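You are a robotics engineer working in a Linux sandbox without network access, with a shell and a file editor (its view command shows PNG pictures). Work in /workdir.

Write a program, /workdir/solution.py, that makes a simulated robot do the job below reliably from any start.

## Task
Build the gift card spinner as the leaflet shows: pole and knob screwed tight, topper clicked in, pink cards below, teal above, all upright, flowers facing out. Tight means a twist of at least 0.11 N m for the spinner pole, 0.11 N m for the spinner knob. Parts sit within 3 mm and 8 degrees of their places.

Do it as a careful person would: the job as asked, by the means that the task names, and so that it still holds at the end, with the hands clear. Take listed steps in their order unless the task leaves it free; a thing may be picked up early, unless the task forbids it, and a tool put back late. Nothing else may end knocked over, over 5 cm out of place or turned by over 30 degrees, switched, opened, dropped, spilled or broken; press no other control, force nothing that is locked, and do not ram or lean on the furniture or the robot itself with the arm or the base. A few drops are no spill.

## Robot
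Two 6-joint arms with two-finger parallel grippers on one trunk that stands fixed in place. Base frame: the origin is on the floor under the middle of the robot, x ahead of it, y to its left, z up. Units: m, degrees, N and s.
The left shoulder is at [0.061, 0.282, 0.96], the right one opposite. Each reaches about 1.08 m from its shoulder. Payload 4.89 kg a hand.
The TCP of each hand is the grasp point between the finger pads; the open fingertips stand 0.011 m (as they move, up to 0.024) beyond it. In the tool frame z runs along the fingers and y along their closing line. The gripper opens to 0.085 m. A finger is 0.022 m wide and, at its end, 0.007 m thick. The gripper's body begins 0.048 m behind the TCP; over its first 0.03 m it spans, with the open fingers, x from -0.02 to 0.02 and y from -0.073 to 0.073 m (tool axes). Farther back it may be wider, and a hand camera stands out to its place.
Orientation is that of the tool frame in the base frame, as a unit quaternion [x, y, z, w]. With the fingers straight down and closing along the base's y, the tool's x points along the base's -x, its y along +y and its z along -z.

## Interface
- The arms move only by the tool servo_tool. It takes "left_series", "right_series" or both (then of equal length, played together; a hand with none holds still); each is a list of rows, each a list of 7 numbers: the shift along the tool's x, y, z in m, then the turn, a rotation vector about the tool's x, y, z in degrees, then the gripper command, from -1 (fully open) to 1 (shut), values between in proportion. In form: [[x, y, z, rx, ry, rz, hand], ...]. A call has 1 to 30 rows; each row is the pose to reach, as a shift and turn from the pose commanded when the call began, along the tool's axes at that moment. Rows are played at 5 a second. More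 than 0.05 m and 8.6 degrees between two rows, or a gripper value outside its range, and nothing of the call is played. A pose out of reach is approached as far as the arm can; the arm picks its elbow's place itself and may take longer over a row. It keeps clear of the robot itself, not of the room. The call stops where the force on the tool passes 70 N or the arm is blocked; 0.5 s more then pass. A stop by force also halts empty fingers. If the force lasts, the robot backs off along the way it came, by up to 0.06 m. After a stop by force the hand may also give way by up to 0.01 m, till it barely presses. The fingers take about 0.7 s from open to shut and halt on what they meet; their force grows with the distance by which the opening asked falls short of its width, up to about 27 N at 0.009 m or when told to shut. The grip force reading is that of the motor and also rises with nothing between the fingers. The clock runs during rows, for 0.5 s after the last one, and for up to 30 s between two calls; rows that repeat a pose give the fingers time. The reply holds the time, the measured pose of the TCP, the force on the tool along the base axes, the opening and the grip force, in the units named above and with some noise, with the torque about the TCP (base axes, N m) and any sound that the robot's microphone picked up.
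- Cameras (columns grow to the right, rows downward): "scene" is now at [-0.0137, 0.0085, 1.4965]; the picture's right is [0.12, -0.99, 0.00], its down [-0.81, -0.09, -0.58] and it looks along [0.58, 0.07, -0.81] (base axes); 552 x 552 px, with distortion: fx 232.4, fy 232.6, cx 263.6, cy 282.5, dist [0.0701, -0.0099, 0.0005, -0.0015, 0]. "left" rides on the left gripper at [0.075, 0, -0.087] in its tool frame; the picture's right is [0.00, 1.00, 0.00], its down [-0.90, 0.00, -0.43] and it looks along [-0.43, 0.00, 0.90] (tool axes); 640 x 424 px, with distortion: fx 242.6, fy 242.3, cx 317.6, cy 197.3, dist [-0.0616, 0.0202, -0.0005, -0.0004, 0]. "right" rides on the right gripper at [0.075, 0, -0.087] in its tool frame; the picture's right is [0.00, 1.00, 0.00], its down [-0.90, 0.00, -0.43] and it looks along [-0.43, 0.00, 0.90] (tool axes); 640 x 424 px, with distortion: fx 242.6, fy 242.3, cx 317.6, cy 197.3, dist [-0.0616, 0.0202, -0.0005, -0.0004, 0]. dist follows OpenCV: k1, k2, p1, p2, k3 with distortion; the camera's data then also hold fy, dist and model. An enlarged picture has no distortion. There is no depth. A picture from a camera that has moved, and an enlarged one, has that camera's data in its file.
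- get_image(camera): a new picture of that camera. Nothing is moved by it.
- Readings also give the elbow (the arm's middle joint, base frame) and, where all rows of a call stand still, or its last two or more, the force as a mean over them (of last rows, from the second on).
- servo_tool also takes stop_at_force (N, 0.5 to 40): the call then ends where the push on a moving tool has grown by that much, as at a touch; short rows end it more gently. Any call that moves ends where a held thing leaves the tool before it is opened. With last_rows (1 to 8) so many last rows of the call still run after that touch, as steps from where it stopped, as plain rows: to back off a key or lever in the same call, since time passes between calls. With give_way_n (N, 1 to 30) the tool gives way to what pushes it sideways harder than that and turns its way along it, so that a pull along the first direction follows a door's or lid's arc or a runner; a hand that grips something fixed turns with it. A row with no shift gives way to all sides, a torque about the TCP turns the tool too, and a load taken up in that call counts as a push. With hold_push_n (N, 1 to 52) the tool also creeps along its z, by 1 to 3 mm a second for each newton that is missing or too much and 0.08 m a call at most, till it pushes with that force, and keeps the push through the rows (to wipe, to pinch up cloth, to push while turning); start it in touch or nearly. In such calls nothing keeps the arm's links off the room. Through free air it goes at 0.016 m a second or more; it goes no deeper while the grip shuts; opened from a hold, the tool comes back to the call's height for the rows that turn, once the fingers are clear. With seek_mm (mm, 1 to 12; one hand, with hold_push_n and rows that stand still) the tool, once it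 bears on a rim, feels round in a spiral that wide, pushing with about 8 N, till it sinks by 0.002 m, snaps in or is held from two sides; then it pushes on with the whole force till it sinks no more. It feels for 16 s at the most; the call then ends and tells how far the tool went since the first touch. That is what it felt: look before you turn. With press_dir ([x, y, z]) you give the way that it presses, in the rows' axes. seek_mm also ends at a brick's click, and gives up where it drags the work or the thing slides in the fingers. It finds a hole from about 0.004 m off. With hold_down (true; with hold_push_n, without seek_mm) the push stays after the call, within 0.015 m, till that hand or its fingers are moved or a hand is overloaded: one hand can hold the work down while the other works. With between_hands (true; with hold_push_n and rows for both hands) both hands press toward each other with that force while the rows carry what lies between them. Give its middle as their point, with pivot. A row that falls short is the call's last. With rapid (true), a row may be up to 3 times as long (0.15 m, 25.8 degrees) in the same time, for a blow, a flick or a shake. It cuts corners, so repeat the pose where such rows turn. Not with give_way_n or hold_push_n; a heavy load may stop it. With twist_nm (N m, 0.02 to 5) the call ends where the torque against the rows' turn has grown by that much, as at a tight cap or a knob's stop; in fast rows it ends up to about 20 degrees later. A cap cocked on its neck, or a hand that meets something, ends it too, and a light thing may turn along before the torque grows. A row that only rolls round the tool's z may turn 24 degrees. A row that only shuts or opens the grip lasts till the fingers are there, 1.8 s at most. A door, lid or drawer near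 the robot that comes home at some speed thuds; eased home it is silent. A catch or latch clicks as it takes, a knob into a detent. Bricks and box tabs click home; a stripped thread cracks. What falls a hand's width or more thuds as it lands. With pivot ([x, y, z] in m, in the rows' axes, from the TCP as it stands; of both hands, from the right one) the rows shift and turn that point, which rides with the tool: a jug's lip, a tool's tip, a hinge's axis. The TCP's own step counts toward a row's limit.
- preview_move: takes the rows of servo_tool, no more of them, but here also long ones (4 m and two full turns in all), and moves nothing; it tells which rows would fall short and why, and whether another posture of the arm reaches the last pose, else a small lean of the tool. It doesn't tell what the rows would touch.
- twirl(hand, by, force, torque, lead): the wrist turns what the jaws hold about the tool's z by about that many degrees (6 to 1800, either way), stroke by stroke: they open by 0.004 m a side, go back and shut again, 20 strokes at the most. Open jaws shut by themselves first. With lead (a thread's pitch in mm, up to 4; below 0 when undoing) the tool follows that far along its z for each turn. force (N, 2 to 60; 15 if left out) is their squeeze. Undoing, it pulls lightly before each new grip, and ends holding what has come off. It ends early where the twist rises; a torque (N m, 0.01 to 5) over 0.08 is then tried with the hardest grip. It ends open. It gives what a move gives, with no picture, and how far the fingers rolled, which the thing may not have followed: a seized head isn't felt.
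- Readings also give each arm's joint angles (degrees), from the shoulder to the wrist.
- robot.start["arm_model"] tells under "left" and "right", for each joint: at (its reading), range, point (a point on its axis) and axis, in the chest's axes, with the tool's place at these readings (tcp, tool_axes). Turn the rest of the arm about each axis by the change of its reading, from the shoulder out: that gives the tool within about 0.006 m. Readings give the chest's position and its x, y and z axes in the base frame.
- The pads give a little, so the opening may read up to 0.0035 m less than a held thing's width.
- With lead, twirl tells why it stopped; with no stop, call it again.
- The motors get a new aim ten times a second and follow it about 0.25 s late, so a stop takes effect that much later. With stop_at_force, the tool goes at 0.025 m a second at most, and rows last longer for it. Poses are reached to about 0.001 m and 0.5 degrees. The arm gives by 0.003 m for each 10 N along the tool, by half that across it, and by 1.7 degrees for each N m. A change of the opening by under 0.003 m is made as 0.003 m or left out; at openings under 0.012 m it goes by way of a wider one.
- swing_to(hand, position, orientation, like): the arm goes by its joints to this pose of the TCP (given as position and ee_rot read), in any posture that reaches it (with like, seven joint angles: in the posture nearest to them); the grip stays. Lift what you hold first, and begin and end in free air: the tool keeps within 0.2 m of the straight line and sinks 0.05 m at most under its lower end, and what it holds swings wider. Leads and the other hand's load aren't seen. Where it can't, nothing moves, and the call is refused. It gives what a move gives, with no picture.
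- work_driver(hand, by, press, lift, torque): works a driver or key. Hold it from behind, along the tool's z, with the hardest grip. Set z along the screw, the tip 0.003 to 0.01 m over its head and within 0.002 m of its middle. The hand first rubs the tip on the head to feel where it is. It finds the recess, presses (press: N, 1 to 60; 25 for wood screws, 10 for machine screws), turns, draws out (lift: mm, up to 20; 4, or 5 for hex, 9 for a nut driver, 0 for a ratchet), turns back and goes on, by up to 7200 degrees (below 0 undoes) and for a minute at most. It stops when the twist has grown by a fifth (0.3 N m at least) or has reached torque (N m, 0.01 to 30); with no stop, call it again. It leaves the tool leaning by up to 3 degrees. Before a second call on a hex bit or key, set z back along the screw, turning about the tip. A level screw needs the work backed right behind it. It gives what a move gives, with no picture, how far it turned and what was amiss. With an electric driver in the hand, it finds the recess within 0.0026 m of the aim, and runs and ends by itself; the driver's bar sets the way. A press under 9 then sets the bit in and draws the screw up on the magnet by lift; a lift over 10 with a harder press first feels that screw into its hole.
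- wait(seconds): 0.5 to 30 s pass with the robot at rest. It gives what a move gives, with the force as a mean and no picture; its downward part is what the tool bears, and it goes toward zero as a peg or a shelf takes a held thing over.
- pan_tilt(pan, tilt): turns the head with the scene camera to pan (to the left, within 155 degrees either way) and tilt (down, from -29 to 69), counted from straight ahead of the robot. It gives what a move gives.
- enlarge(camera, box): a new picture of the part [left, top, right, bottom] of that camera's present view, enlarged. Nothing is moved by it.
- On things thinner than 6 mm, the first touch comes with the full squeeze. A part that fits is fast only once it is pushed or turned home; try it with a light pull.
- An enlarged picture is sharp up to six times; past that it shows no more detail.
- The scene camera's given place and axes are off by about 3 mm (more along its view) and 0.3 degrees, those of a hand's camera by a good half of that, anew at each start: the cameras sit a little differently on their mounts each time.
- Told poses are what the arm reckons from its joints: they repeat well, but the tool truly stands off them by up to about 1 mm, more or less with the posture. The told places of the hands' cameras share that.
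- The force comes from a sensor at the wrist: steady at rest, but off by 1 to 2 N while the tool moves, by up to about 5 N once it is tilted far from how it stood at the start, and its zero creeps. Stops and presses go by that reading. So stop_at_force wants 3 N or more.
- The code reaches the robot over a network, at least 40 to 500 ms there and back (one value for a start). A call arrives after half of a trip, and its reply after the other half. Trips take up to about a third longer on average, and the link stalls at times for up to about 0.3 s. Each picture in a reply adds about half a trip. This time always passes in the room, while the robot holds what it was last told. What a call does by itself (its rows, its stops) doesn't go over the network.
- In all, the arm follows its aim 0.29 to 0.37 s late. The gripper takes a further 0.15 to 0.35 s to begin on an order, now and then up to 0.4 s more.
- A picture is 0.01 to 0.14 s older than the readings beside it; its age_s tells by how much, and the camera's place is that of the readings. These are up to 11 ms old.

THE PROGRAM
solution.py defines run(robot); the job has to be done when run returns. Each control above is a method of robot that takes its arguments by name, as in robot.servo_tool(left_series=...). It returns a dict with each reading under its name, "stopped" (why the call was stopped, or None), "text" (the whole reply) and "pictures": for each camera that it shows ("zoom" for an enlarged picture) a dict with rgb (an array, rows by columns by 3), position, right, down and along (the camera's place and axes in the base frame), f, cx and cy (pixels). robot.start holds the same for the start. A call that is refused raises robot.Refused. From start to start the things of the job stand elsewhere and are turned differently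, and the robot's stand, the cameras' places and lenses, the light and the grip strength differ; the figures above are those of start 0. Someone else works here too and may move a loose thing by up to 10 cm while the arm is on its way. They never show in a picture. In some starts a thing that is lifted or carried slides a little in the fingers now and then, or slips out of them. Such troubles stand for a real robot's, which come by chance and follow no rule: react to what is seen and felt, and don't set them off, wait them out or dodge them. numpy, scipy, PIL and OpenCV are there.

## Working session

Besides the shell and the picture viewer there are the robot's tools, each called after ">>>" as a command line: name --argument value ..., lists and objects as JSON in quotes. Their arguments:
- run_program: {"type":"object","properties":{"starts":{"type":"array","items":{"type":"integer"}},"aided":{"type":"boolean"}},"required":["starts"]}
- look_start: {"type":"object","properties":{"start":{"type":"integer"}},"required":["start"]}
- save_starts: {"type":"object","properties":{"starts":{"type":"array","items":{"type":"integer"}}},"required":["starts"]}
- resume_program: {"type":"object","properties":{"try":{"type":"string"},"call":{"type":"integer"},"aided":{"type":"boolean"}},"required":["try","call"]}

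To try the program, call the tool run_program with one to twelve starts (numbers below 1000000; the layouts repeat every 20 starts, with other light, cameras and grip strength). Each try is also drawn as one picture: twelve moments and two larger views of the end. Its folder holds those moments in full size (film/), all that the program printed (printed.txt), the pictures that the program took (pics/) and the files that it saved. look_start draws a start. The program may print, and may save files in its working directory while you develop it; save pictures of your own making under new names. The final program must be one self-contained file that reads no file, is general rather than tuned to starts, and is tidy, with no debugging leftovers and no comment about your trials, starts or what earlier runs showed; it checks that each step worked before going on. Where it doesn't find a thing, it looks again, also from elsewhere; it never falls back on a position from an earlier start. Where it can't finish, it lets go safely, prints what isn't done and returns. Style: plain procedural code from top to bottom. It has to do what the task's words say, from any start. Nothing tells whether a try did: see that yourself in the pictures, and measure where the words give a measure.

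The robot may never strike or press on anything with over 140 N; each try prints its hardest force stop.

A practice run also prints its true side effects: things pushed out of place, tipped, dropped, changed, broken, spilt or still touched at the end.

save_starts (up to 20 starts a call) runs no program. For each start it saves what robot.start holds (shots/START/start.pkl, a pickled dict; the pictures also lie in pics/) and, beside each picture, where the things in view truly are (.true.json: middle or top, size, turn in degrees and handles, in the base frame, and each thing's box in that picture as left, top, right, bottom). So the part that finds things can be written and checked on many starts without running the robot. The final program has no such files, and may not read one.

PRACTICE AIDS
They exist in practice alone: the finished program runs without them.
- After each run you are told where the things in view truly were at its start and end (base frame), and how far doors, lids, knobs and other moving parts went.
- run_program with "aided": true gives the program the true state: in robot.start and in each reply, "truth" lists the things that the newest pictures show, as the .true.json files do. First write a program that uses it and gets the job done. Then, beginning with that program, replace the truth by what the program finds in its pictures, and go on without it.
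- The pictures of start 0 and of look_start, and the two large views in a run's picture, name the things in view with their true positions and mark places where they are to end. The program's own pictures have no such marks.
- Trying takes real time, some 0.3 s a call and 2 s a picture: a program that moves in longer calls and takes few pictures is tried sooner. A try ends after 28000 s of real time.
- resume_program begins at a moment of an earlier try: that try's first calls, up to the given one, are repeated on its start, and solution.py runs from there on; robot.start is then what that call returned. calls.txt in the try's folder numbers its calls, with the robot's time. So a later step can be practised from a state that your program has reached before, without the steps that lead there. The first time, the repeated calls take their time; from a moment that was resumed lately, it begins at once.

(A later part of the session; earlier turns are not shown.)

>>> run_program --starts '[2,6,10,11,12,13,0,4]' --aided true

```text
start 2: the program ran to its end; ended at 1708 s after 721 calls; force stops 0; side effects: none; picture: runs/015_start2/film.png
truly, at the start (base frame, m): spinner foot middle [0.764, 0.031, 0.777], turned -168.0 degrees; bearing ring middle [0.872, 0.158, 0.746], turned 128.0 degrees; card carousel middle [0.686, 0.221, 0.757], turned -56.0 degrees; gift card pack middle [0.749, 0.365, 0.786], turned -57.0 degrees; gift card pack middle [0.826, 0.415, 0.786], turned -57.0 degrees; gift card pack middle [0.723, -0.277, 0.786], turned -112.0 degrees; gift card pack middle [0.765, -0.294, 0.786], turned -112.0 degrees; card carousel middle [0.725, -0.141, 0.757], turned 179.0 degrees; gift card pack middle [0.788, 0.39, 0.786],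 turned -57.0 degrees; gift card pack middle [0.865, 0.44, 0.786], turned -57.0 degrees; gift card pack middle [0.68, -0.26, 0.786], turned -112.0 degrees; gift card pack middle [0.808, -0.311, 0.786], turned -112.0 degrees; spinner pole middle [0.838, -0.089, 0.803], turned -86.0 degrees; spinner knob middle [0.918, 0.098, 0.754], turned -153.0 degrees; price topper middle [0.922, -0.099, 0.746], turned 74.0 degrees; slotted card holder middle [0.744, -0.285, 0.752], turned -112.0 degrees
truly, at the end (base frame, m): spinner foot middle [0.727, 0.015, 0.777], turned -173.0 degrees; bearing ring middle [0.727, 0.015, 0.762], turned 154.0 degrees; card carousel middle [0.727, 0.015, 0.785], turned -155.0 degrees; gift card pack middle [0.775, 0.037, 0.81], turned 115.0 degrees; gift card pack middle [0.68, -0.006, 0.81], turned -65.0 degrees; gift card pack middle [0.75, -0.032, 0.81], turned 25.0 degrees; gift card pack middle [0.706, 0.062, 0.81], turned -155.0 degrees; card carousel middle [0.727, 0.015, 0.9], turned -160.0 degrees; gift card pack middle [0.776, 0.034, 0.925], turned 110.0 degrees; gift card pack middle [0.711, 0.065, 0.925], turned -161.0 degrees; gift card pack middle [0.675, -0.002, 0.925], turned -70.0 degrees; gift card pack middle [0.746, -0.033, 0.925], turned 20.0 degrees; spinner pole middle [0.727, 0.015, 0.866], turned -60.0 degrees; spinner knob middle [0.727, 0.015, 0.936], turned 128.0 degrees; price topper middle [0.727, 0.015, 0.968], turned -70.0 degrees; sign block middle [0.88, -0.205, 0.751], turned -90.0 degrees
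Setback: the right hand was stopped: stopped in row 6 (right hand): the held thing left the tool; the commanded pose is now the measured one
Setback: the topper is not seen on the spinner
Setback: the topper is not seen on the spinner
Setback: the topper is not seen on the spinner
Setback: the topper is not seen on the spinner
Setback: the topper is not seen on the spinner
Setback: the topper is not seen on the spinner
EXC RuntimeError: dev: too many troubles

start 6: the program ran to its end; ended at 1273 s after 452 calls; force stops 0; side effects: none; picture: runs/015_start6/film.png
truly, at the start (base frame, m): spinner foot middle [0.812, 0.162, 0.777], turned -65.0 degrees; bearing ring middle [0.6, 0.1, 0.746], turned -69.0 degrees; card carousel middle [0.609, 0.245, 0.757], turned -11.0 degrees; gift card pack middle [0.718, 0.382, 0.786], turned -84.0 degrees; gift card pack middle [0.81, 0.392, 0.786], turned -84.0 degrees; gift card pack middle [0.672, -0.29, 0.786], turned -51.0 degrees; gift card pack middle [0.708, -0.261, 0.786], turned -51.0 degrees; card carousel middle [0.644, -0.021, 0.757], turned 0.0 degrees; gift card pack middle [0.764, 0.387, 0.786], turned -84.0 degrees; gift card pack middle [0.856, 0.397, 0.786], turned -84.0 degrees; gift card pack middle [0.636, -0.319, 0.786], turned -51.0 degrees; gift card pack middle [0.743, -0.232, 0.786], turned -51.0 degrees; spinner pole middle [0.827, -0.025, 0.803], turned -119.0 degrees; spinner knob middle [0.639, 0.491, 0.754], turned -157.0 degrees; price topper middle [0.901, -0.09, 0.746], turned 161.0 degrees; slotted card holder middle [0.787, 0.39, 0.752], turned -84.0 degrees
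truly, at the end (base frame, m): spinner foot middle [0.709, 0.044, 0.777], turned -94.0 degrees; bearing ring middle [0.71, 0.044, 0.762], turned -67.0 degrees; card carousel middle [0.709, 0.044, 0.785], turned 0.0 degrees; gift card pack middle [0.71, 0.097, 0.81], turned 180.0 degrees; gift card pack middle [0.761, 0.045, 0.81], turned 90.0 degrees; gift card pack middle [0.709, -0.007, 0.81], turned 0.0 degrees; gift card pack middle [0.658, 0.045, 0.81], turned -90.0 degrees; card carousel middle [0.709, 0.044, 0.9], turned 85.0 degrees; gift card pack middle [0.713, 0.097, 0.925], turned 175.0 degrees; gift card pack middle [0.762, 0.041, 0.925], turned 85.0 degrees; gift card pack middle [0.657, 0.049, 0.925], turned -95.0 degrees; gift card pack middle [0.705, -0.007, 0.925], turned -4.0 degrees; spinner pole middle [0.709, 0.044, 0.866], turned -116.0 degrees; spinner knob middle [0.709, 0.044, 0.936], turned 152.0 degrees; price topper middle [0.709, 0.044, 0.968], turned 85.0 degrees
Setback: the teal is not where it was
The spinner is built.

start 10: the program ran to its end; ended at 1450 s after 653 calls; force stops 0; side effects: none; picture: runs/015_start10/film.png
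truly, at the start (base frame, m): spinner foot middle [0.892, 0.086, 0.777], turned 86.0 degrees; bearing ring middle [0.997, 0.324, 0.746], turned -159.0 degrees; card carousel middle [0.718, 0.089, 0.757], turned 75.0 degrees; gift card pack middle [0.74, 0.303, 0.786], turned -101.0 degrees; gift card pack middle [0.831, 0.286, 0.786], turned -101.0 degrees; gift card pack middle [0.713, -0.391, 0.786], turned -112.0 degrees; gift card pack middle [0.755, -0.409, 0.786], turned -112.0 degrees; card carousel middle [0.768, -0.102, 0.757], turned 54.0 degrees; gift card pack middle [0.786, 0.295, 0.786], turned -101.0 degrees; gift card pack middle [0.876, 0.278, 0.786], turned -101.0 degrees; gift card pack middle [0.67, -0.374, 0.786], turned -112.0 degrees; gift card pack middle [0.798, -0.426, 0.786], turned -112.0 degrees; spinner pole middle [0.896, -0.088, 0.803], turned -111.0 degrees; spinner knob middle [0.671, 0.239, 0.754], turned -49.0 degrees; price topper middle [0.949, -0.169, 0.746], turned -159.0 degrees; slotted card holder middle [0.808, 0.291, 0.752], turned -101.0 degrees
truly, at the end (base frame, m): spinner foot middle [0.892, 0.086, 0.777], turned 86.0 degrees; bearing ring middle [0.997, 0.324, 0.746], turned -159.0 degrees; card carousel middle [0.718, 0.089, 0.757], turned 75.0 degrees; gift card pack middle [0.74, 0.303, 0.786], turned -101.0 degrees; gift card pack middle [0.831, 0.286, 0.786], turned -101.0 degrees; card carousel middle [0.768, -0.102, 0.757], turned 54.0 degrees; gift card pack middle [0.786, 0.295, 0.786], turned -101.0 degrees; gift card pack middle [0.876, 0.278, 0.786], turned -101.0 degrees; gift card pack middle [0.798, -0.426, 0.786], turned -112.0 degrees; spinner pole middle [0.896, -0.088, 0.803], turned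 -111.0 degrees; spinner knob middle [0.671, 0.239, 0.754], turned -49.0 degrees; price topper middle [0.949, -0.169, 0.746], turned -159.0 degrees; sign block middle [0.93, -0.255, 0.751], turned -90.0 degrees
Setback: the foot is not where it was
Setback: not to be found: foot
Setback: not to be found: foot
Setback: not to be found: foot
Setback: not to be found: foot
Setback: not to be found: foot
Setback: not to be found: foot
EXC RuntimeError: dev: too many troubles

start 11: the program ran to its end; ended at 1415 s after 465 calls; force stops 0; side effects: none; picture: runs/015_start11/film.png
truly, at the start (base frame, m): spinner foot middle [0.782, 0.077, 0.777], turned -89.0 degrees; bearing ring middle [0.92, 0.379, 0.746], turned -31.0 degrees; card carousel middle [0.712, 0.241, 0.757], turned -94.0 degrees; gift card pack middle [0.637, 0.382, 0.786], turned -65.0 degrees; gift card pack middle [0.72, 0.421, 0.786], turned -65.0 degrees; gift card pack middle [0.855, -0.292, 0.786], turned -115.0 degrees; gift card pack middle [0.897, -0.311, 0.786], turned -115.0 degrees; card carousel middle [0.776, -0.113, 0.757], turned 177.0 degrees; gift card pack middle [0.679, 0.402, 0.786], turned -65.0 degrees; gift card pack middle [0.762, 0.44, 0.786], turned -65.0 degrees; gift card pack middle [0.813, -0.273, 0.786], turned -115.0 degrees; gift card pack middle [0.939, -0.33, 0.786], turned -115.0 degrees; spinner pole middle [0.917, 0.026, 0.803], turned -67.0 degrees; spinner knob middle [0.97, 0.47, 0.754], turned -131.0 degrees; price topper middle [0.855, 0.213, 0.746], turned -159.0 degrees; slotted card holder middle [0.7, 0.411, 0.752], turned -65.0 degrees
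truly, at the end (base frame, m): spinner foot middle [0.71, 0.04, 0.777], turned -109.0 degrees; bearing ring middle [0.71, 0.04, 0.762], turned -87.0 degrees; card carousel middle [0.71, 0.041, 0.9], turned -166.0 degrees; gift card pack middle [0.761, 0.05, 0.81], turned 101.0 degrees; gift card pack middle [0.701, 0.092, 0.81], turned -168.0 degrees; gift card pack middle [0.659, 0.032, 0.81], turned -79.0 degrees; gift card pack middle [0.72, -0.011, 0.81], turned 10.0 degrees; card carousel middle [0.71, 0.04, 0.785], turned -169.0 degrees; gift card pack middle [0.761, 0.054, 0.925], turned 105.0 degrees; gift card pack middle [0.698, 0.092, 0.925], turned -166.0 degrees; gift card pack middle [0.724, -0.009, 0.925], turned 14.0 degrees; gift card pack middle [0.66, 0.028, 0.925], turned -75.0 degrees; spinner pole middle [0.71, 0.04, 0.867], turned -52.0 degrees; spinner knob middle [0.71, 0.04, 0.936], turned 114.0 degrees; price topper middle [0.71, 0.04, 0.968], turned 103.0 degrees; slotted card holder middle [0.7, 0.411, 0.752], turned -65.0 degrees
Setback: the ring does not go in
Setback: no hand can take the carousel anywhere
The spinner is built.

start 12: the program ran to its end; ended at 1726 s after 625 calls; force stops 0; side effects: none; picture: runs/015_start12/film.png
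truly, at the start (base frame, m): spinner foot middle [0.69, -0.046, 0.777], turned 86.0 degrees; bearing ring middle [0.845, -0.012, 0.746], turned 36.0 degrees; card carousel middle [0.653, 0.13, 0.757], turned 172.0 degrees; gift card pack middle [0.784, 0.289, 0.786], turned -124.0 degrees; gift card pack middle [0.86, 0.237, 0.786], turned -124.0 degrees; gift card pack middle [0.682, -0.457, 0.786], turned -66.0 degrees; gift card pack middle [0.724, -0.438, 0.786], turned -66.0 degrees; card carousel middle [0.727, -0.276, 0.757], turned -82.0 degrees; gift card pack middle [0.822, 0.263, 0.786], turned -124.0 degrees; gift card pack middle [0.898, 0.211, 0.786], turned -124.0 degrees; gift card pack middle [0.64, -0.476, 0.786], turned -66.0 degrees; gift card pack middle [0.766, -0.419, 0.786], turned -66.0 degrees; spinner pole middle [0.941, -0.157, 0.803], turned -106.0 degrees; spinner knob middle [0.927, 0.033, 0.754], turned -128.0 degrees; price topper middle [0.868, -0.097, 0.746], turned 24.0 degrees; slotted card holder middle [0.841, 0.25, 0.752], turned -124.0 degrees
truly, at the end (base frame, m): spinner foot middle [0.687, -0.046, 0.777], turned 85.0 degrees; bearing ring middle [0.687, -0.045, 0.762], turned 6.0 degrees; card carousel middle [0.687, -0.046, 0.9], turned 120.0 degrees; gift card pack middle [0.731, -0.018, 0.81], turned 121.0 degrees; gift card pack middle [0.714, -0.09, 0.81], turned 31.0 degrees; gift card pack middle [0.643, -0.072, 0.81], turned -59.0 degrees; gift card pack middle [0.66, -0.001, 0.81], turned -148.0 degrees; card carousel middle [0.687, -0.045, 0.785], turned -59.0 degrees; gift card pack middle [0.642, -0.071, 0.925], turned -60.0 degrees; gift card pack middle [0.714, -0.091, 0.925], turned 30.0 degrees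; gift card pack middle [0.732, -0.02, 0.925], turned 120.0 degrees; gift card pack middle [0.661, 0.0, 0.925], turned -150.0 degrees; spinner pole middle [0.687, -0.046, 0.866], turned -77.0 degrees; spinner knob middle [0.687, -0.046, 0.936], turned -138.0 degrees; price topper middle [0.687, -0.046, 0.968], turned 118.0 degrees; sign block middle [0.88, -0.305, 0.751], turned -90.0 degrees
Setback: the topper is not seen on the spinner
Setback: the topper is not seen on the spinner
Setback: the topper is not seen on the spinner
Setback: the topper is not seen on the spinner
Setback: the topper is not seen on the spinner
Setback: the topper is not seen on the spinner
Setback: the topper is not seen on the spinner
EXC RuntimeError: dev: too many troubles

start 13: the program ran to its end; ended at 1189 s after 428 calls; force stops 0; side effects: none; picture: runs/015_start13/film.png
truly, at the start (base frame, m): spinner foot middle [0.802, 0.099, 0.777], turned 172.0 degrees; bearing ring middle [0.626, 0.079, 0.746], turned -81.0 degrees; card carousel middle [0.566, 0.193, 0.757], turned 159.0 degrees; gift card pack middle [0.674, 0.365, 0.786], turned -61.0 degrees; gift card pack middle [0.755, 0.409, 0.786], turned -61.0 degrees; gift card pack middle [0.673, -0.259, 0.786], turned -91.0 degrees; gift card pack middle [0.719, -0.259, 0.786], turned -91.0 degrees; card carousel middle [0.669, -0.113, 0.757], turned -25.0 degrees; gift card pack middle [0.714, 0.387, 0.786], turned -61.0 degrees; gift card pack middle [0.795, 0.432, 0.786], turned -61.0 degrees; gift card pack middle [0.627, -0.258, 0.786], turned -91.0 degrees; gift card pack middle [0.765, -0.26, 0.786], turned -91.0 degrees; spinner pole middle [0.883, -0.026, 0.803], turned -68.0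 degrees; spinner knob middle [0.873, 0.409, 0.754], turned 161.0 degrees; price topper middle [0.678, -0.39, 0.746], turned 62.0 degrees; slotted card holder middle [0.696, -0.259, 0.752], turned -91.0 degrees
truly, at the end (base frame, m): spinner foot middle [0.711, 0.043, 0.777], turned 130.0 degrees; bearing ring middle [0.711, 0.043, 0.762], turned -62.0 degrees; card carousel middle [0.711, 0.043, 0.785], turned 171.0 degrees; gift card pack middle [0.719, 0.095, 0.81], turned 171.0 degrees; gift card pack middle [0.763, 0.035, 0.81], turned 81.0 degrees; gift card pack middle [0.701, -0.007, 0.81], turned -9.0 degrees; gift card pack middle [0.659, 0.051, 0.81], turned -99.0 degrees; card carousel middle [0.711, 0.043, 0.9], turned -13.0 degrees; gift card pack middle [0.722, 0.094, 0.925], turned 167.0 degrees; gift card pack middle [0.66, 0.056, 0.925], turned -104.0 degrees; gift card pack middle [0.699, -0.007, 0.925], turned -13.0 degrees; gift card pack middle [0.761, 0.033, 0.925], turned 77.0 degrees; spinner pole middle [0.711, 0.043, 0.866], turned -107.0 degrees; spinner knob middle [0.711, 0.043, 0.936], turned 119.0 degrees; price topper middle [0.711, 0.043, 0.968], turned 164.0 degrees
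The spinner is built.

start 0: the program ran to its end; ended at 1317 s after 434 calls; force stops 0; side effects: none; picture: runs/015_start0/film.png
truly, at the start (base frame, m): spinner foot middle [0.876, 0.076, 0.777], turned -104.0 degrees; bearing ring middle [0.597, 0.159, 0.746], turned -2.0 degrees; card carousel middle [0.733, 0.273, 0.757], turned -75.0 degrees; gift card pack middle [0.652, 0.414, 0.786], turned -88.0 degrees; gift card pack middle [0.744, 0.418, 0.786], turned -88.0 degrees; gift card pack middle [0.745, -0.321, 0.786], turned -70.0 degrees; gift card pack middle [0.789, -0.305, 0.786], turned -70.0 degrees; card carousel middle [0.726, -0.115, 0.757], turned 60.0 degrees; gift card pack middle [0.698, 0.416, 0.786], turned -88.0 degrees; gift card pack middle [0.79, 0.42, 0.786], turned -88.0 degrees; gift card pack middle [0.702, -0.337, 0.786], turned -70.0 degrees; gift card pack middle [0.832, -0.289, 0.786], turned -70.0 degrees; spinner pole middle [0.844, -0.097, 0.803], turned -129.0 degrees; spinner knob middle [0.714, 0.157, 0.754], turned -74.0 degrees; price topper middle [0.974, -0.074, 0.746], turned 99.0 degrees; slotted card holder middle [0.767, -0.313, 0.752], turned -70.0 degrees
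truly, at the end (base frame, m): spinner foot middle [0.709, 0.032, 0.777], turned -104.0 degrees; bearing ring middle [0.71, 0.032, 0.762], turned -33.0 degrees; card carousel middle [0.71, 0.032, 0.785], turned -149.0 degrees; gift card pack middle [0.754, 0.058, 0.81], turned 121.0 degrees; gift card pack middle [0.665, 0.006, 0.81], turned -60.0 degrees; gift card pack middle [0.737, -0.013, 0.81], turned 31.0 degrees; gift card pack middle [0.683, 0.076, 0.81], turned -149.0 degrees; card carousel middle [0.709, 0.032, 0.9], turned 30.0 degrees; gift card pack middle [0.754, 0.059, 0.925], turned 121.0 degrees; gift card pack middle [0.684, 0.078, 0.925], turned -150.0 degrees; gift card pack middle [0.664, 0.006, 0.925], turned -60.0 degrees; gift card pack middle [0.736, -0.012, 0.925], turned 30.0 degrees; spinner pole middle [0.709, 0.032, 0.866], turned -98.0 degrees; spinner knob middle [0.709, 0.032, 0.936], turned 146.0 degrees; price topper middle [0.709, 0.032, 0.968], turned 120.0 degrees
Setback: the left hand was stopped: stopped in row 6 (left hand): the held thing left the tool; the commanded pose is now the measured one
The spinner is built.

start 4: the program ran to its end; ended at 1039 s after 390 calls; force stops 0; side effects: rack knob is still touched; picture: runs/015_start4/film.png
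truly, at the start (base frame, m): spinner foot middle [0.785, -0.083, 0.777], turned -90.0 degrees; bearing ring middle [0.902, -0.05, 0.746], turned 156.0 degrees; card carousel middle [0.705, 0.096, 0.757], turned 3.0 degrees; gift card pack middle [0.699, 0.229, 0.786], turned -72.0 degrees; gift card pack middle [0.786, 0.258, 0.786], turned -72.0 degrees; gift card pack middle [0.849, -0.443, 0.786], turned -87.0 degrees; gift card pack middle [0.895, -0.44, 0.786], turned -87.0 degrees; card carousel middle [0.686, -0.261, 0.757], turned 107.0 degrees; gift card pack middle [0.743, 0.244, 0.786], turned -72.0 degrees; gift card pack middle [0.83, 0.273, 0.786], turned -72.0 degrees; gift card pack middle [0.803, -0.445, 0.786], turned -87.0 degrees; gift card pack middle [0.941, -0.437, 0.786], turned -87.0 degrees; spinner pole middle [0.84, -0.202, 0.803], turned -89.0 degrees; spinner knob middle [0.94, 0.231, 0.754], turned 2.0 degrees; price topper middle [0.919, -0.124, 0.746], turned -87.0 degrees; slotted card holder middle [0.872, -0.441, 0.752], turned -87.0 degrees
truly, at the end (base frame, m): spinner foot middle [0.7, -0.056, 0.777], turned -92.0 degrees; card carousel middle [0.701, -0.056, 0.785], turned -60.0 degrees; gift card pack middle [0.745, -0.029, 0.81], turned 120.0 degrees; gift card pack middle [0.655, -0.082, 0.81], turned 120.0 degrees; gift card pack middle [0.727, -0.101, 0.81], turned 30.0 degrees; gift card pack middle [0.675, -0.01, 0.81], turned -150.0 degrees; card carousel middle [0.7, -0.056, 0.9], turned 120.0 degrees; gift card pack middle [0.743, 0.244, 0.786], turned -72.0 degrees; gift card pack middle [0.83, 0.273, 0.786], turned -72.0 degrees; gift card pack middle [0.803, -0.445, 0.786], turned -87.0 degrees; gift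 card pack middle [0.941, -0.437, 0.786], turned -87.0 degrees; spinner pole middle [0.7, -0.056, 0.867], turned -57.0 degrees; spinner knob middle [0.729, 0.104, 0.874], turned -117.0 degrees; price topper middle [0.919, -0.124, 0.746], turned -87.0 degrees; slotted card holder middle [0.765, 0.251, 0.752], turned -72.0 degrees; leaflet middle [1.139, -0.011, 0.873], turned -94.0 degrees
Setback: the left hand was stopped: stopped in row 17 (left hand): the held thing left the tool; the commanded pose is now the measured one
Setback: the left hand was stopped: stopped in row 5 (left hand): the held thing left the tool; the commanded pose is now the measured one
Setback: the right hand finds no free way
Setback: the right hand finds no free way
Setback: the right hand finds no free way
Setback: the right hand finds no free way
Setback: the right hand finds no free way
EXC RuntimeError: dev: too many troubles
```

```bash
cd /workdir && cat dev/log.py && for r in 2 12; do echo == $r; tail -n 40 runs/015_start$r/log.txt | cut -c1-220 | head -5; done
```

```text
# ================= dev logging
import json as _json, time as _time, traceback as _tb, pickle as _pickle
np.set_printoptions(precision=4, suppress=True, linewidth=200)
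_LOG = {'n': 0, 'v': 0, 't0': _time.time(), 'truth': {}}
_NAMES = {'spinner foot':'foot','bearing ring':'ring','card carousel':'carousel','spinner pole':'pole','spinner knob':'knob','price topper':'topper','gift card pack':'card','sign block':'block'}
def log(*a):
    with open('log.txt', 'a') as f:
        print('[%d %.0fs]' % (_LOG['n'], STATE['reading'].get('time_s', 0) if STATE else 0), *a, file=f)
def brief(p): 
    y, pi = tool_angles(p); return '(%.4f %.4f %.4f y%.1f p%.1f)' % (*p[:3, 3], y, pi)
def tb(p): return '(%.4f %.4f %.4f x%.1f t%.1f/%.0f)' % (*p[:3, 3], heading(p[:3, 0]), np.degrees(np.arccos(np.clip(p[2, 2], -1, 1))), heading(p[:3, 2]))
def mm(v): return '[' + ' '.join('%.1f' % (1000 * x) for x in v) + ']'
_call = call
def call(control, **kw):
    _LOG['n'] += 1
    r = _call(control, **kw)
    _LOG['last'] = r
    extra = [l for l in r['text'].split('\n') if not l.startswith(('left_', 'right_', 'chest', 'head', 'time_s')) and 'joints allow' not in l and l.strip()]
    extra = [e.replace('the force on the tool changed by as much as was asked', 'TOUCH').split('; the commanded pose')[0] for e in extra]
    if control != 'enlarge' and (r['stopped'] or extra): log('   reply', control, [e[:230] for e in extra] or r['stopped'], {k: v for k, v in r.items() if 'sound' in k} or '')
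    return r
_look = look
def look(hand, points=None):
    v = _look(hand, points); r = _LOG['last']
    d = {k: np.array(x).tolist() for k, x in r['pictures']['zoom'].items() if k not in ('rgb', 'model')}
    d['read'] = {k: x for k, x in STATE['reading'].items() if k.startswith(('left_', 'right_', 'time'))}
    d.update(truth=r.get('truth'), side=hand, mount=STATE[hand]['mount'].tolist(), table=np.array(STATE[hand]['table colour']).tolist(), call=_LOG['n'])
    _LOG['v'] += 1; v['n'] = _LOG['n']; v['truth'] = r.get('truth') or []
    _json.dump(d, open('v%03d.json' % _LOG['n'], 'w'))
    return v
def _things(): return [dict(kind=t['kind'], pose=t['pose'].tolist(), state=t['state']) for t in STATE['things']]
_fit = fit
def fit(shape, pose, views, freedoms, others=(), **kw):
    q, m = _fit(shape, pose, views, freedoms, others, **kw)
    _LOG['fit'] = (pose, q, m)
    return q, m
_measure = measure
def measure(things, views, freedoms, least=SEEN):
    before = _things()
    m = _measure(things, views, freedoms, least); p, q, _ = _LOG['fit']
    if not views: return m
    t = things[0]; d = inverse(p) @ q; move = (q - p)[:3, 3]
    if t['state'] == 'held': move = tool_of(t['hand'])[:3, :3].T @ move
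    tr = [x for x in views[0]['truth'] if _NAMES.get(x['name']) == ('card' if t['kind'] in CARDS else t['kind'])]
    mid = middle_of(t['kind'], q); tr = min(tr, key=lambda x: np.linalg.norm(x['centre'] - mid)) if tr else None
    log('  fit', t['state'], t['kind'] + '+%d' % (len(things) - 1) * (len(things) > 1), 'v%d' % views[0]['n'], tb(q), 'd', mm(move), '%.1fdeg' % np.degrees(Rotation.from_matrix(d[:3, :3]).magnitude()), 'mark %.2f' % m + '!' * (m <= least),
        'true%s t%d' % (mm(tr['centre'] - mid), tr['tilt']) if tr else '')
    with open('fits.jsonl', 'a') as f: print(_json.dumps(dict(views=[v['n'] for v in views], which=[i for i, x in enumerate(STATE['things']) if among(x, things)], first=[x is t for x in STATE['things']].index(True), before=before, slots=np.array(STATE['slots']).tolist(), motion=(q @ inverse(p)).tolist(), mark=m, freedoms=np.array(freedoms).tolist())), file=f)
    return m
_search = search
def search(kind, views, *a, **kw):
    f = _search(kind, views, *a, **kw)
    tr = {tuple(x['centre']) for v in views for x in v['truth'] if _NAMES.get(x['name']) == ('card' if kind in CARDS else kind)}
    err = lambda x: '%.0f' % (1000 * min(np.linalg.norm(c - middle_of(kind, x['pose'])) for c in tr)) if tr else ''
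    log('  search', kind, [v.get('n') for v in views], [(np.round(middle_of(kind, x['pose']), 3).tolist(), round(float(x['mark']), 2), err(x)) for x in f[:COUNTS[kind] + 1]])
    return f
_calibrate = calibrate
def calibrate(hand):
    _calibrate(hand); log('  mount', hand, mm(STATE[hand]['mount'][:3, 3]), '%.2f' % _LOG['fit'][2])
_play = play
def play(hand, poses, **options):
    s = _play(hand, poses, **options)
    if options: log('  play', {k: v for k, v in options.items() if k != 'press_dir'}, 'off', mm((tool_of(hand) - poses[-1])[:3, 3]), 'F', STATE['reading'][hand + '_contact_force'], 'M', STATE['reading'][hand + '_moment'])
    return s
_follow = follow
def follow(hand, poses):
    try: _follow(hand, poses)
    except Trouble:
        log('  FOLLOW', len(poses), brief(poses[0]), brief(poses[-1]), 'at', brief(tool_of(hand)), _LOG['last']['text'].replace('\n', ' | ')); raise
_set_opening = set_opening
def set_opening(hand, opening):
    _set_opening(hand, opening)
    if opening < width_of(hand) - .003: log('  grip %.4f' % width_of(hand), STATE['reading'][hand + '_gripper_force'], 'F', STATE['reading'][hand + '_contact_force'])
_carry = carry
def carry(way):
    t = way['thing']
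    log('CARRY', t['kind'], t['state'], way['hand'], brief(t['pose'] @ way['grip']), '->', 'SPINNER' if way['host'] else 'table', brief(way['tool']), 'cost %.1f' % way['cost'])
    return _carry(way)
_prw = right_way_round
def right_way_round(kind, pose, view):
    extra = np.round(seam_strengths(pose, view), 3) if kind == 'knob' else [round(flower_share(pose, view), 2)] if kind in CARDS else ''
    r = _prw(kind, pose, view)
    if r is not pose or len(extra): log('  way round', r is not pose, extra)
    return r
_take_stock = take_stock
def take_stock():
    _pickle.dump({k: ({a: b for a, b in v.items() if a != 'pictures'} if k == 'reading' else v) for k, v in STATE.items() if k not in ('robot', 'variants')}, open('s%03d.pkl' % _LOG['n'], 'wb'))
    _take_stock()
_attempt = attempt
def attempt(step, *a):
    def logged():
        try: step(*a)
        except (Trouble, STATE['robot'].Refused) as e:
            log('TROUBLE', step.__name__, e); _LOG['troubles'] = _LOG.get('troubles', 0) + 1
            if _LOG['troubles'] > MOST_TROUBLES: raise RuntimeError('dev: too many troubles')
            raise
    return _attempt(logged)
_find_in_place = find_in_place
def find_in_place(kind, views):
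    f = _find_in_place(kind, views); log('  in place', kind, [(tb(x['pose']), round(x['mark'], 2)) for x in f]); return f
MOST_TROUBLES = 7
_run = run
def run(robot):
    try: _run(robot)
    except Exception:
        log(_tb.format_exc()); print('EXC', _tb.format_exc().strip().split('\n')[-1])
    log('END built', len(things_that_are('built')), 'real %.0f' % (_time.time() - _LOG['t0']))
== 2
[721 1708s]   search topper [699, 701, 703, 706, 708, 712, 714, 716, 719, 721] [([1.08, -0.223, 0.746], 0.34, '480'), ([1.05, 0.14, 0.746], 0.3, '412')]
[721 1708s]   in place topper [('(0.7250 0.0155 0.9418 x22.6 t0.0/0)', 0.31)]
[721 1708s] TROUBLE next_step no hand can take the topper anywhere
[721 1708s] Traceback (most recent call last):
  File "solution.py", line 1630, in logged
== 12
[625 1724s] TROUBLE next_step the topper is not seen on the spinner
[625 1724s] Traceback (most recent call last):
  File "solution.py", line 1630, in logged
    try: step(*a)
         ~~~~^^^^
```

```bash
cd /workdir && cat src/d_search.py src/d_track.py src/g_survey.py
```

```text
# ---------------------------------------------------------------- searching pictures for things

CELL = 0.003
SIGN_MIDDLE = 0.038 * Z
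GRID = np.stack(np.meshgrid(np.arange(0.36, 1.25, CELL), np.arange(-0.75, 0.75, CELL), indexing="ij"), -1)


def colour_chart(views, colour, height):
    """For each cell of the grid, at a height over the table: how much its views show the colour, and how many do."""
    points = np.dstack([GRID, np.full(GRID.shape[:2], TABLE + height)])
    total, count = np.zeros((2, *GRID.shape[:2]), np.float32)
    for view in views:
        pixels = project(view, points)
        seen = in_picture(view, pixels) & (lookup(view["past fingers"], pixels / 4) > 0.99)
        total += seen * lookup(view["colours"][colour], pixels)
        count += seen
    return total / np.maximum(count, 1), count


def pillar_chart(views):
    """For each cell of the grid: how much the views show upright edges on both sides of a pole that stands there."""
    total, count = np.zeros((2, *GRID.shape[:2]), np.float32)
    for view in views:
        light = cv2.GaussianBlur(view["image"].mean(2), (0, 0), 1.2)
        slope = np.dstack(np.gradient(light)[::-1]) / (light[..., None] + 0.2)
        rays = np.dstack(np.indices(light.shape)[::-1]) - project(view, view["pose"][:3, 3] - Z)
        rays /= np.linalg.norm(rays, axis=2, keepdims=True) + 1e-9
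        across, along = np.abs(rays[..., 0] * slope[..., 1] - rays[..., 1] * slope[..., 0]), np.sum(rays * slope, 2)
        edges = cv2.dilate(np.float32(across / (across + 3 * np.abs(along) + 0.015)), np.ones((3, 3)))
        sideways = (GRID - view["pose"][:2, 3]) @ turn(Z, 90)[:2, :2]
        sideways /= np.linalg.norm(sideways, axis=2, keepdims=True) + 1e-9
        sides, seen = np.zeros((2, *GRID.shape[:2])), True
        for side, height in itertools.product((0, 1), np.linspace(0.012, 0.076, 5)):
            points = np.dstack([GRID + (side - 0.5) * 0.025 * sideways, np.full(GRID.shape[:2], TABLE + height)])
            pixels = project(view, points)
            seen &= in_picture(view, pixels) & (lookup(view["past fingers"], pixels / 4) > 0.99)
            sides[side] += lookup(edges, pixels) / 5
        total += seen * np.sqrt(sides[0] * sides[1]) * lookup(view["colours"]["pale"], project(
            view, np.dstack([GRID, np.full(GRID.shape[:2], TABLE + 0.05)])))
        count += seen
    return total / (count + 0.5)


def resting(kind, stance, place, yaw):
    """The pose of a thing that rests on the table with its middle over the place."""
    axes = turn(Z, yaw) @ turn(Y, stance[0])
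    return frame([*(place[:2] - (axes @ MODELS[kind]["middle"])[:2]), TABLE + stance[1]], axes)


def middle_of(kind, pose):
    return apply(pose, MODELS[kind]["middle"])


def template(kind, stance, yaw):
    """The thing's section less the band round it, each with the weight 1."""
    cells = int(MODELS[kind]["radius"] / CELL) + 6
    ticks = CELL * np.arange(-cells, cells + 1)
    points = np.array([(x, y, TABLE + stance[4]) for x in ticks for y in ticks])
    points = apply(inverse(resting(kind, stance, np.zeros(2), yaw)), points)
    inside = np.any([(points @ piece["planes"][:, :3].T + piece["planes"][:, 3]).max(1) < 0.0005
                     for piece in MODELS[kind]["pieces"] if piece["colour"] == stance[3]], axis=0)
    steps = ndimage.distance_transform_edt(~inside.reshape(len(ticks), -1))
    band = (steps > 2) & (steps <= 5)
    return np.float32((steps == 0) / inside.sum() - band / band.sum())


def candidates(kind, stance, views, allowed, most):
    """The poses at which the pictures' colours are most like the thing's section."""
    yaws = np.arange(0, stance[2] or 1, 10)
    if stance[3] == "pale":
        scores = pillar_chart(views)[None]
    else:
        chart, count = colour_chart(views, *stance[3:])
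        scores = np.array([cv2.filter2D(chart, -1, template(kind, stance, yaw)) for yaw in yaws]) * (count > 0)
    best = scores.max(0) * allowed
    peaks = np.argwhere((best == ndimage.maximum_filter(best, 9)) & (best > 0.12))
    peaks = sorted(map(tuple, peaks), key=lambda cell: -best[cell])[:most]
    return [resting(kind, stance, GRID[cell], yaws[scores[:, cell[0], cell[1]].argmax()]) for cell in peaks]


def spins(kind, pose):
    """Whether the thing, in this pose, looks the same however it is turned about the vertical."""
    return MODELS[kind]["period"] == 0 and abs(pose[2, 2]) > 0.9


def level_freedoms(kind, pose, reach, swing):
    return [shift(X, reach), shift(Y, reach)] + ([] if spins(kind, pose) else [twist(Z, swing)])


def occluders(things, slots, place):
    """The solids of those things and holders' slots that stand near enough to hide the place."""
    bodies = [(MODELS[thing["kind"]], thing["pose"]) for thing in things] + [(SLOT, slot) for slot in slots]
    return [(shape["solids"], pose) for shape, pose in bodies if apart(pose[:3, 3], place) < 0.16]


def overlap(kind, pose, thing, slack):
    """Whether a thing at this pose would share room with another."""
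    return (gap(MODELS[kind], pose, MODELS[thing["kind"]], thing["pose"]) < -slack
            or np.linalg.norm(middle_of(kind, pose) - middle_of(thing["kind"], thing["pose"])) < 0.015)


def solidity(kind, pose, views):
    """1 less the share of a card's place in which the pictures show bare table."""
    corners, shares = MODELS[kind]["pieces"][0]["corners"], [0.0]
    points = np.array([(a + b) / 2 for a, b in itertools.combinations(corners, 2)])
    points = apply(pose, 0.8 * points + 0.2 * points.mean(0))
    points = points[points[:, 2] > min(TABLE + 0.04, points[:, 2].mean())]
    for view in views:
        pixels = project(view, points)
        shares.append(np.mean(lookup(view["colours"]["pale"], pixels[None])[0] * in_picture(view, pixels)))
    return 1 - max(shares)


def nearest_views(views, place):
    showing = [view for view in views if in_picture(view, project(view, place), 10)
               and not hidden(place[None], view["pose"][:3, 3], *view["hand"])[0]]
    return sorted(showing, key=lambda view: apart(view["pose"][:3, 3], place))[:3]


def likelihood(kind, place):
    """A match counts less at the very edge of the arms' reach, and where a close look has found no such thing."""
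    beyond = min(apart(place, arm_base(hand)) for hand in HANDS) - 0.97
    refuted = any(kind == other and apart(place, there) < 0.02 for other, there in STATE["refuted"])
    return (1 - 4 * max(beyond, 0)) * (0.5 if refuted else 1)


def likenesses(kind, pose):
    """The pose, and for the topper that in which its sign lies the same and its peg points the other way."""
    return [pose] + [moved(pose, apply(pose, SIGN_MIDDLE), twist(Z, 180))] * (kind == "topper")


def search(kind, views, known, allowed):
    """The matches of a kind of thing on the table, other than the things known; the best first."""
    matches = []
    for stance in STANCES[kind]:
        for pose in candidates(kind, stance, views, allowed, 2 * COUNTS[kind] + 4):
            if any(overlap(kind, pose, thing, 0.006) for thing in known):
                continue
            middle = middle_of(kind, pose)
            near = nearest_views(views, middle)
            for start in likenesses(kind, pose):
                others = occluders(known, [start] * (kind in CARDS and stance is STANCES[kind][0]), middle)
                pose, mark = fit(MODELS[kind], start, near, level_freedoms(kind, start, 0.008, 12), others, rivals=2)
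                mark *= (solidity(kind, pose, near) if kind in CARDS else 1) * (1 if stance is STANCES[kind][0] else 0.9)
                mark *= likelihood(kind, middle)
                matches.append({"kind": kind, "pose": pose, "mark": mark, "state": "loose"})
    found = []
    for match in sorted(matches, key=lambda match: -match["mark"]):
        if not any(overlap(kind, match["pose"], thing, 0.002) for thing in known + found):
            found.append(match)
    return found


def find_boards(views):
    """Large light things, such as the leaflet on its easel, as solids that lean away from the robot."""
    light = colour_chart(views, "grey", 0)[0] - colour_chart(views, "black", 0)[0]
    patches, count = ndimage.label(ndimage.binary_opening(light > 0.4, iterations=3))
    boards = []
    for i in range(count):
        points = GRID[patches == i + 1]
        if len(points) * CELL ** 2 > 0.005:
            rim = cv2.approxPolyDP(cv2.convexHull(np.float32(points)), 0.005, True)[:, 0]
            corners = [(x + lean, y, z) for x, y in rim for lean, z in ((0, TABLE), (0.05, TABLE + 0.28))]
            boards.append((model([convex("white", corners)], probe_step=0.02), np.eye(4)))
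    return boards


# ---------------------------------------------------------------- keeping track of things

# The marks above which a thing counts as found in a survey, and as seen in a close picture.
FOUND, SEEN = 0.22, 0.3


def among(thing, things):
    return any(thing is other for other in things)


def things_that_are(state, *kinds):
    """The things that are "loose", "held" or "built" in, of these kinds or of any."""
    return [thing for thing in STATE["things"] if thing["state"] == state and thing["kind"] in (kinds or COUNTS)]


def spinner_parts():
    """What is built, from the foot up."""
    return sorted(things_that_are("built"), key=lambda thing: thing["pose"][2, 3])


def measure(things, views, freedoms, least=SEEN):
    """Fits the things, as one body, to the pictures, and moves them so if the mark is over the least. Gives the mark."""
    pose = things[0]["pose"]
    shape = joined([MODELS[thing["kind"]] for thing in things], [inverse(pose) @ thing["pose"] for thing in things])
    others = occluders([thing for thing in STATE["things"] if not among(thing, things)], STATE["slots"], pose[:3, 3])
    found, mark = fit(shape, pose, views, freedoms, others, rounds=4, rivals=2 * len(freedoms) - 1)
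    if mark > least:
        for thing in things:
            thing["pose"] = found @ inverse(pose) @ thing["pose"]
    return mark


def seam_strengths(pose, view):
    """How plainly the knob shows its seam where it is to be, 20 mm from the threaded end, and 20 mm from the other."""
    facing = heading(apply(inverse(pose), view["pose"][:3, 3]))
    heights = np.linspace(0.012, 0.024, 81)
    points = [[turn(Z, facing + angle) @ [0.0138, 0, height] for height in heights] for angle in range(-50, 51, 2)]
    light = lookup(view["image"], project(view, apply(pose, points))).mean(2)
    line = np.abs(ndimage.uniform_filter1d(light - ndimage.median_filter(light, (1, 13)), 7, axis=0)).mean(0)
    return [line[np.abs(heights - height) < 0.0013].max() for height in (0.02, 0.016)]


def flower_share(pose, view):
    """The share of the upper part of the card's nearer face that the flower takes up."""
    side = np.sign(apply(inverse(pose), view["pose"][:3, 3])[0])
    points = [[(0.003 * side, y, z) for z in np.linspace(0.036, 0.066, 25)] for y in np.linspace(-0.02, 0.02, 25)]
    logs = np.log(lookup(view["image"], project(view, apply(pose, points))) + 0.03)
    hue = logs[..., 0] - logs[..., 1]
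    return np.mean(np.abs(hue - np.median(hue[[0, -1]])) > 0.25)


def right_way_round(kind, pose, view):
    """The thing's pose, with its ends or its faces swapped if a close picture shows that they were mistaken."""
    if kind == "knob":
        here, there = seam_strengths(pose, view)
        return pose @ frame(0.036 * Z, turn(X, 180)) if there > here else pose
    if kind in CARDS:
        other_end = pose @ frame(0.076 * Z, turn(X, 180))
        if pose[2, 2] < 0.9 and flower_share(other_end, view) > max(flower_share(pose, view), 0.3):
            pose = other_end
        facing = apply(inverse(pose), view["pose"][:3, 3])[0] > 0
        return pose if facing == (flower_share(pose, view) > 0.3) else pose @ frame(axes=turn(Z, 180))
    if kind == "topper" and pose[2, 2] < 0.9:
        fits = [fit(MODELS[kind], start, [view], level_freedoms(kind, pose, 0.008, 8))
                for start in likenesses(kind, pose)]
        return fits[1][0] if fits[1][1] > fits[0][1] else pose
    return pose


# ---------------------------------------------------------------- getting to know the table

# Where the left hand stands to survey the table (x, y, yaw, pitch); the right hand stands opposite.
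LOOKOUTS = [(0.6, 0.08, 0, 0), (0.58, 0.36, 0, 5), (0.78, 0.34, 0, 5), (0.8, 0.38, -130, 0), (0.75, 0.1, -50, 0)]


def view_from(hand, x, y, yaw=0, pitch=0, height=1.08):
    tool = within_reach(hand, tool_pose([x, y * HANDS[hand], height], yaw * HANDS[hand], pitch))
    while clearance(hand, tool, WIDE, obstacles(), load_of(hand)) < ROOM and tool[0, 3] > 0.4:
        tool[0, 3] -= 0.01
    travel(hand, tool)
    return look(hand)


def survey(variant):
    """Pictures of the whole table, taken from other places for each variant."""
    views = []
    for hand in HANDS:
        if not load_of(hand):
            set_opening(hand, WIDE)
        views += [view_from(hand, x - 0.04 * variant, y + 0.07 * variant, yaw + 25 * variant, pitch)
                  for x, y, yaw, pitch in LOOKOUTS]
    return views


def calibrate(hand):
    """Finds how the hand's camera truly sits, from a picture of the open finger pads."""
    set_opening(hand, WIDE)
    for lookout in LOOKOUTS:
        view_from(hand, *lookout)
        view = {**look(hand, apply(tool_of(hand), PADS["points"])), "hand": ([], np.eye(4))}
        freedoms = [shift(axis, 0.005) for axis in view["tool"][:3, :3].T]
        tool, mark = max((fit(PADS, view["tool"] @ frame(depth * Z), [view], freedoms, rounds=4)
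                          for depth in (-0.004, 0, 0.004)), key=lambda result: result[1])
        if mark > 0.45:
            STATE[hand]["mount"] = inverse(tool) @ view["pose"]
            return
    raise Trouble(f"the {hand} camera does not show its fingers")


def missing():
    kinds = [thing["kind"] for thing in STATE["things"]]
    return {kind: count - kinds.count(kind) for kind, count in COUNTS.items() if kinds.count(kind) < count}


def forget(thing):
    STATE["things"] = [other for other in STATE["things"] if other is not thing]


def refute(thing):
    """Forgets a thing that is not as it seemed."""
    forget(thing)
    STATE["refuted"].append((thing["kind"], middle_of(thing["kind"], thing["pose"])))


def search_area():
    """The cells of the grid that an arm reaches and that no board covers."""
    cells = np.c_[GRID.reshape(-1, 2), np.full(GRID[..., 0].size, TABLE + 0.001)]
    area = np.min([np.linalg.norm(cells - arm_base(hand), axis=1) for hand in HANDS], axis=0) < 1.1
    for board in STATE["boards"]:
        area &= distances(*board, cells) > 0
    return area.reshape(GRID.shape[:2])


def find_spinner(views):
    """Shifts all that is built to where the foot is seen now. A bare foot counts as loose again."""
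    built = spinner_parts()
    feet = search("foot", views, [], search_area())
    if not feet or feet[0]["mark"] < FOUND:
        return False
    way = frame(feet[0]["pose"][:3, 3] - built[0]["pose"][:3, 3])
    for thing in built:
        thing.update(pose=way @ thing["pose"], state="built" if len(built) > 1 else "loose")
    return True


def find_in_place(kind, views):
    """The matches of the next part at its seats on the spinner, where it may have dropped in."""
    matches = []
    for host, seat in (goals[0] for goals in seats_for(kind)):
        pose = host["pose"] @ seat
        freedoms = [shift(Z, 0.008)] + ([twist(Z, MODELS[kind]["period"] / 2)] if kind in ("carousel", "topper") else [])
        pose, mark = fit(MODELS[kind], pose, nearest_views(views, middle_of(kind, pose)), freedoms,
                         occluders(STATE["things"], [], pose[:3, 3]), rivals=3)
        matches.append({"kind": kind, "pose": pose, "state": "loose", "mark": mark * likelihood(kind, pose[:3, 3])})
    return matches


def take_stock():
    """Surveys the table, from more places if need be, till each thing that is missing or in doubt has been found."""
    views, new = [], []
    for _ in range(3):
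        if not STATE["in doubt"] and set(missing()) <= {"block"}:
            break
        views += survey(next(STATE["variants"]))
        STATE["boards"] = find_boards(views)
        STATE["things"] = [thing for thing in STATE["things"] if not among(thing, new)]
        if things_that_are("built") and not find_spinner(views):
            continue
        for thing in things_that_are("loose"):
            near = nearest_views(views, middle_of(thing["kind"], thing["pose"]))
            if near and measure([thing], near, level_freedoms(thing["kind"], thing["pose"], 0.003, 3), 1) < FOUND:
                forget(thing)
        known = list(STATE["things"])
        for kind, count in missing().items():
            matches = search(kind, views, STATE["things"], search_area())
            matches += find_in_place(kind, views) if next_part() == kind else []
            STATE["things"] += sorted((match for match in matches if match["mark"] > FOUND),
                                      key=lambda match: -match["mark"])[:count]
        new = [thing for thing in STATE["things"] if not among(thing, known)]
        STATE["in doubt"] = False
    for card in (thing for thing in new if thing["kind"] in CARDS and thing["pose"][2, 2] > 0.9):
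        if abs(card["pose"][2, 3] - TABLE - STANCES["pink"][0][1]) < 0.001:
            card["pose"] = card["pose"] @ frame(axes=turn(Z, 180 * (card["pose"][0, 0] > 0)))
            STATE["slots"] = [slot for slot in STATE["slots"] if apart(slot[:3, 3], card["pose"][:3, 3]) > 0.035]
            STATE["slots"].append(card["pose"])
    if STATE["in doubt"] or set(missing()) - {"block"}:
        raise Trouble("not to be found: " + (", ".join(missing()) or "the spinner"))
    if STATE["table"] is None:
        STATE["table"] = ConvexHull(footprints(obstacles()[len(STATE["boards"]):])).equations


def begin(robot):
    STATE.update(robot=robot, reading=robot.start, things=[], boards=[], slots=[], refuted=[], table=None,
                 variants=itertools.cycle((0, 1, -1)))
    STATE["in doubt"] = True
    for hand in HANDS:
        picture = robot.start["pictures"][hand]
        STATE[hand] = {"opening": WIDE, "table colour": None,
                       "lens": {"f": picture["f"], "centre": np.array([picture["cx"], picture["cy"]])},
                       "mount": inverse(tool_of(hand)) @ frame(picture["position"], camera_axes(picture))}
```

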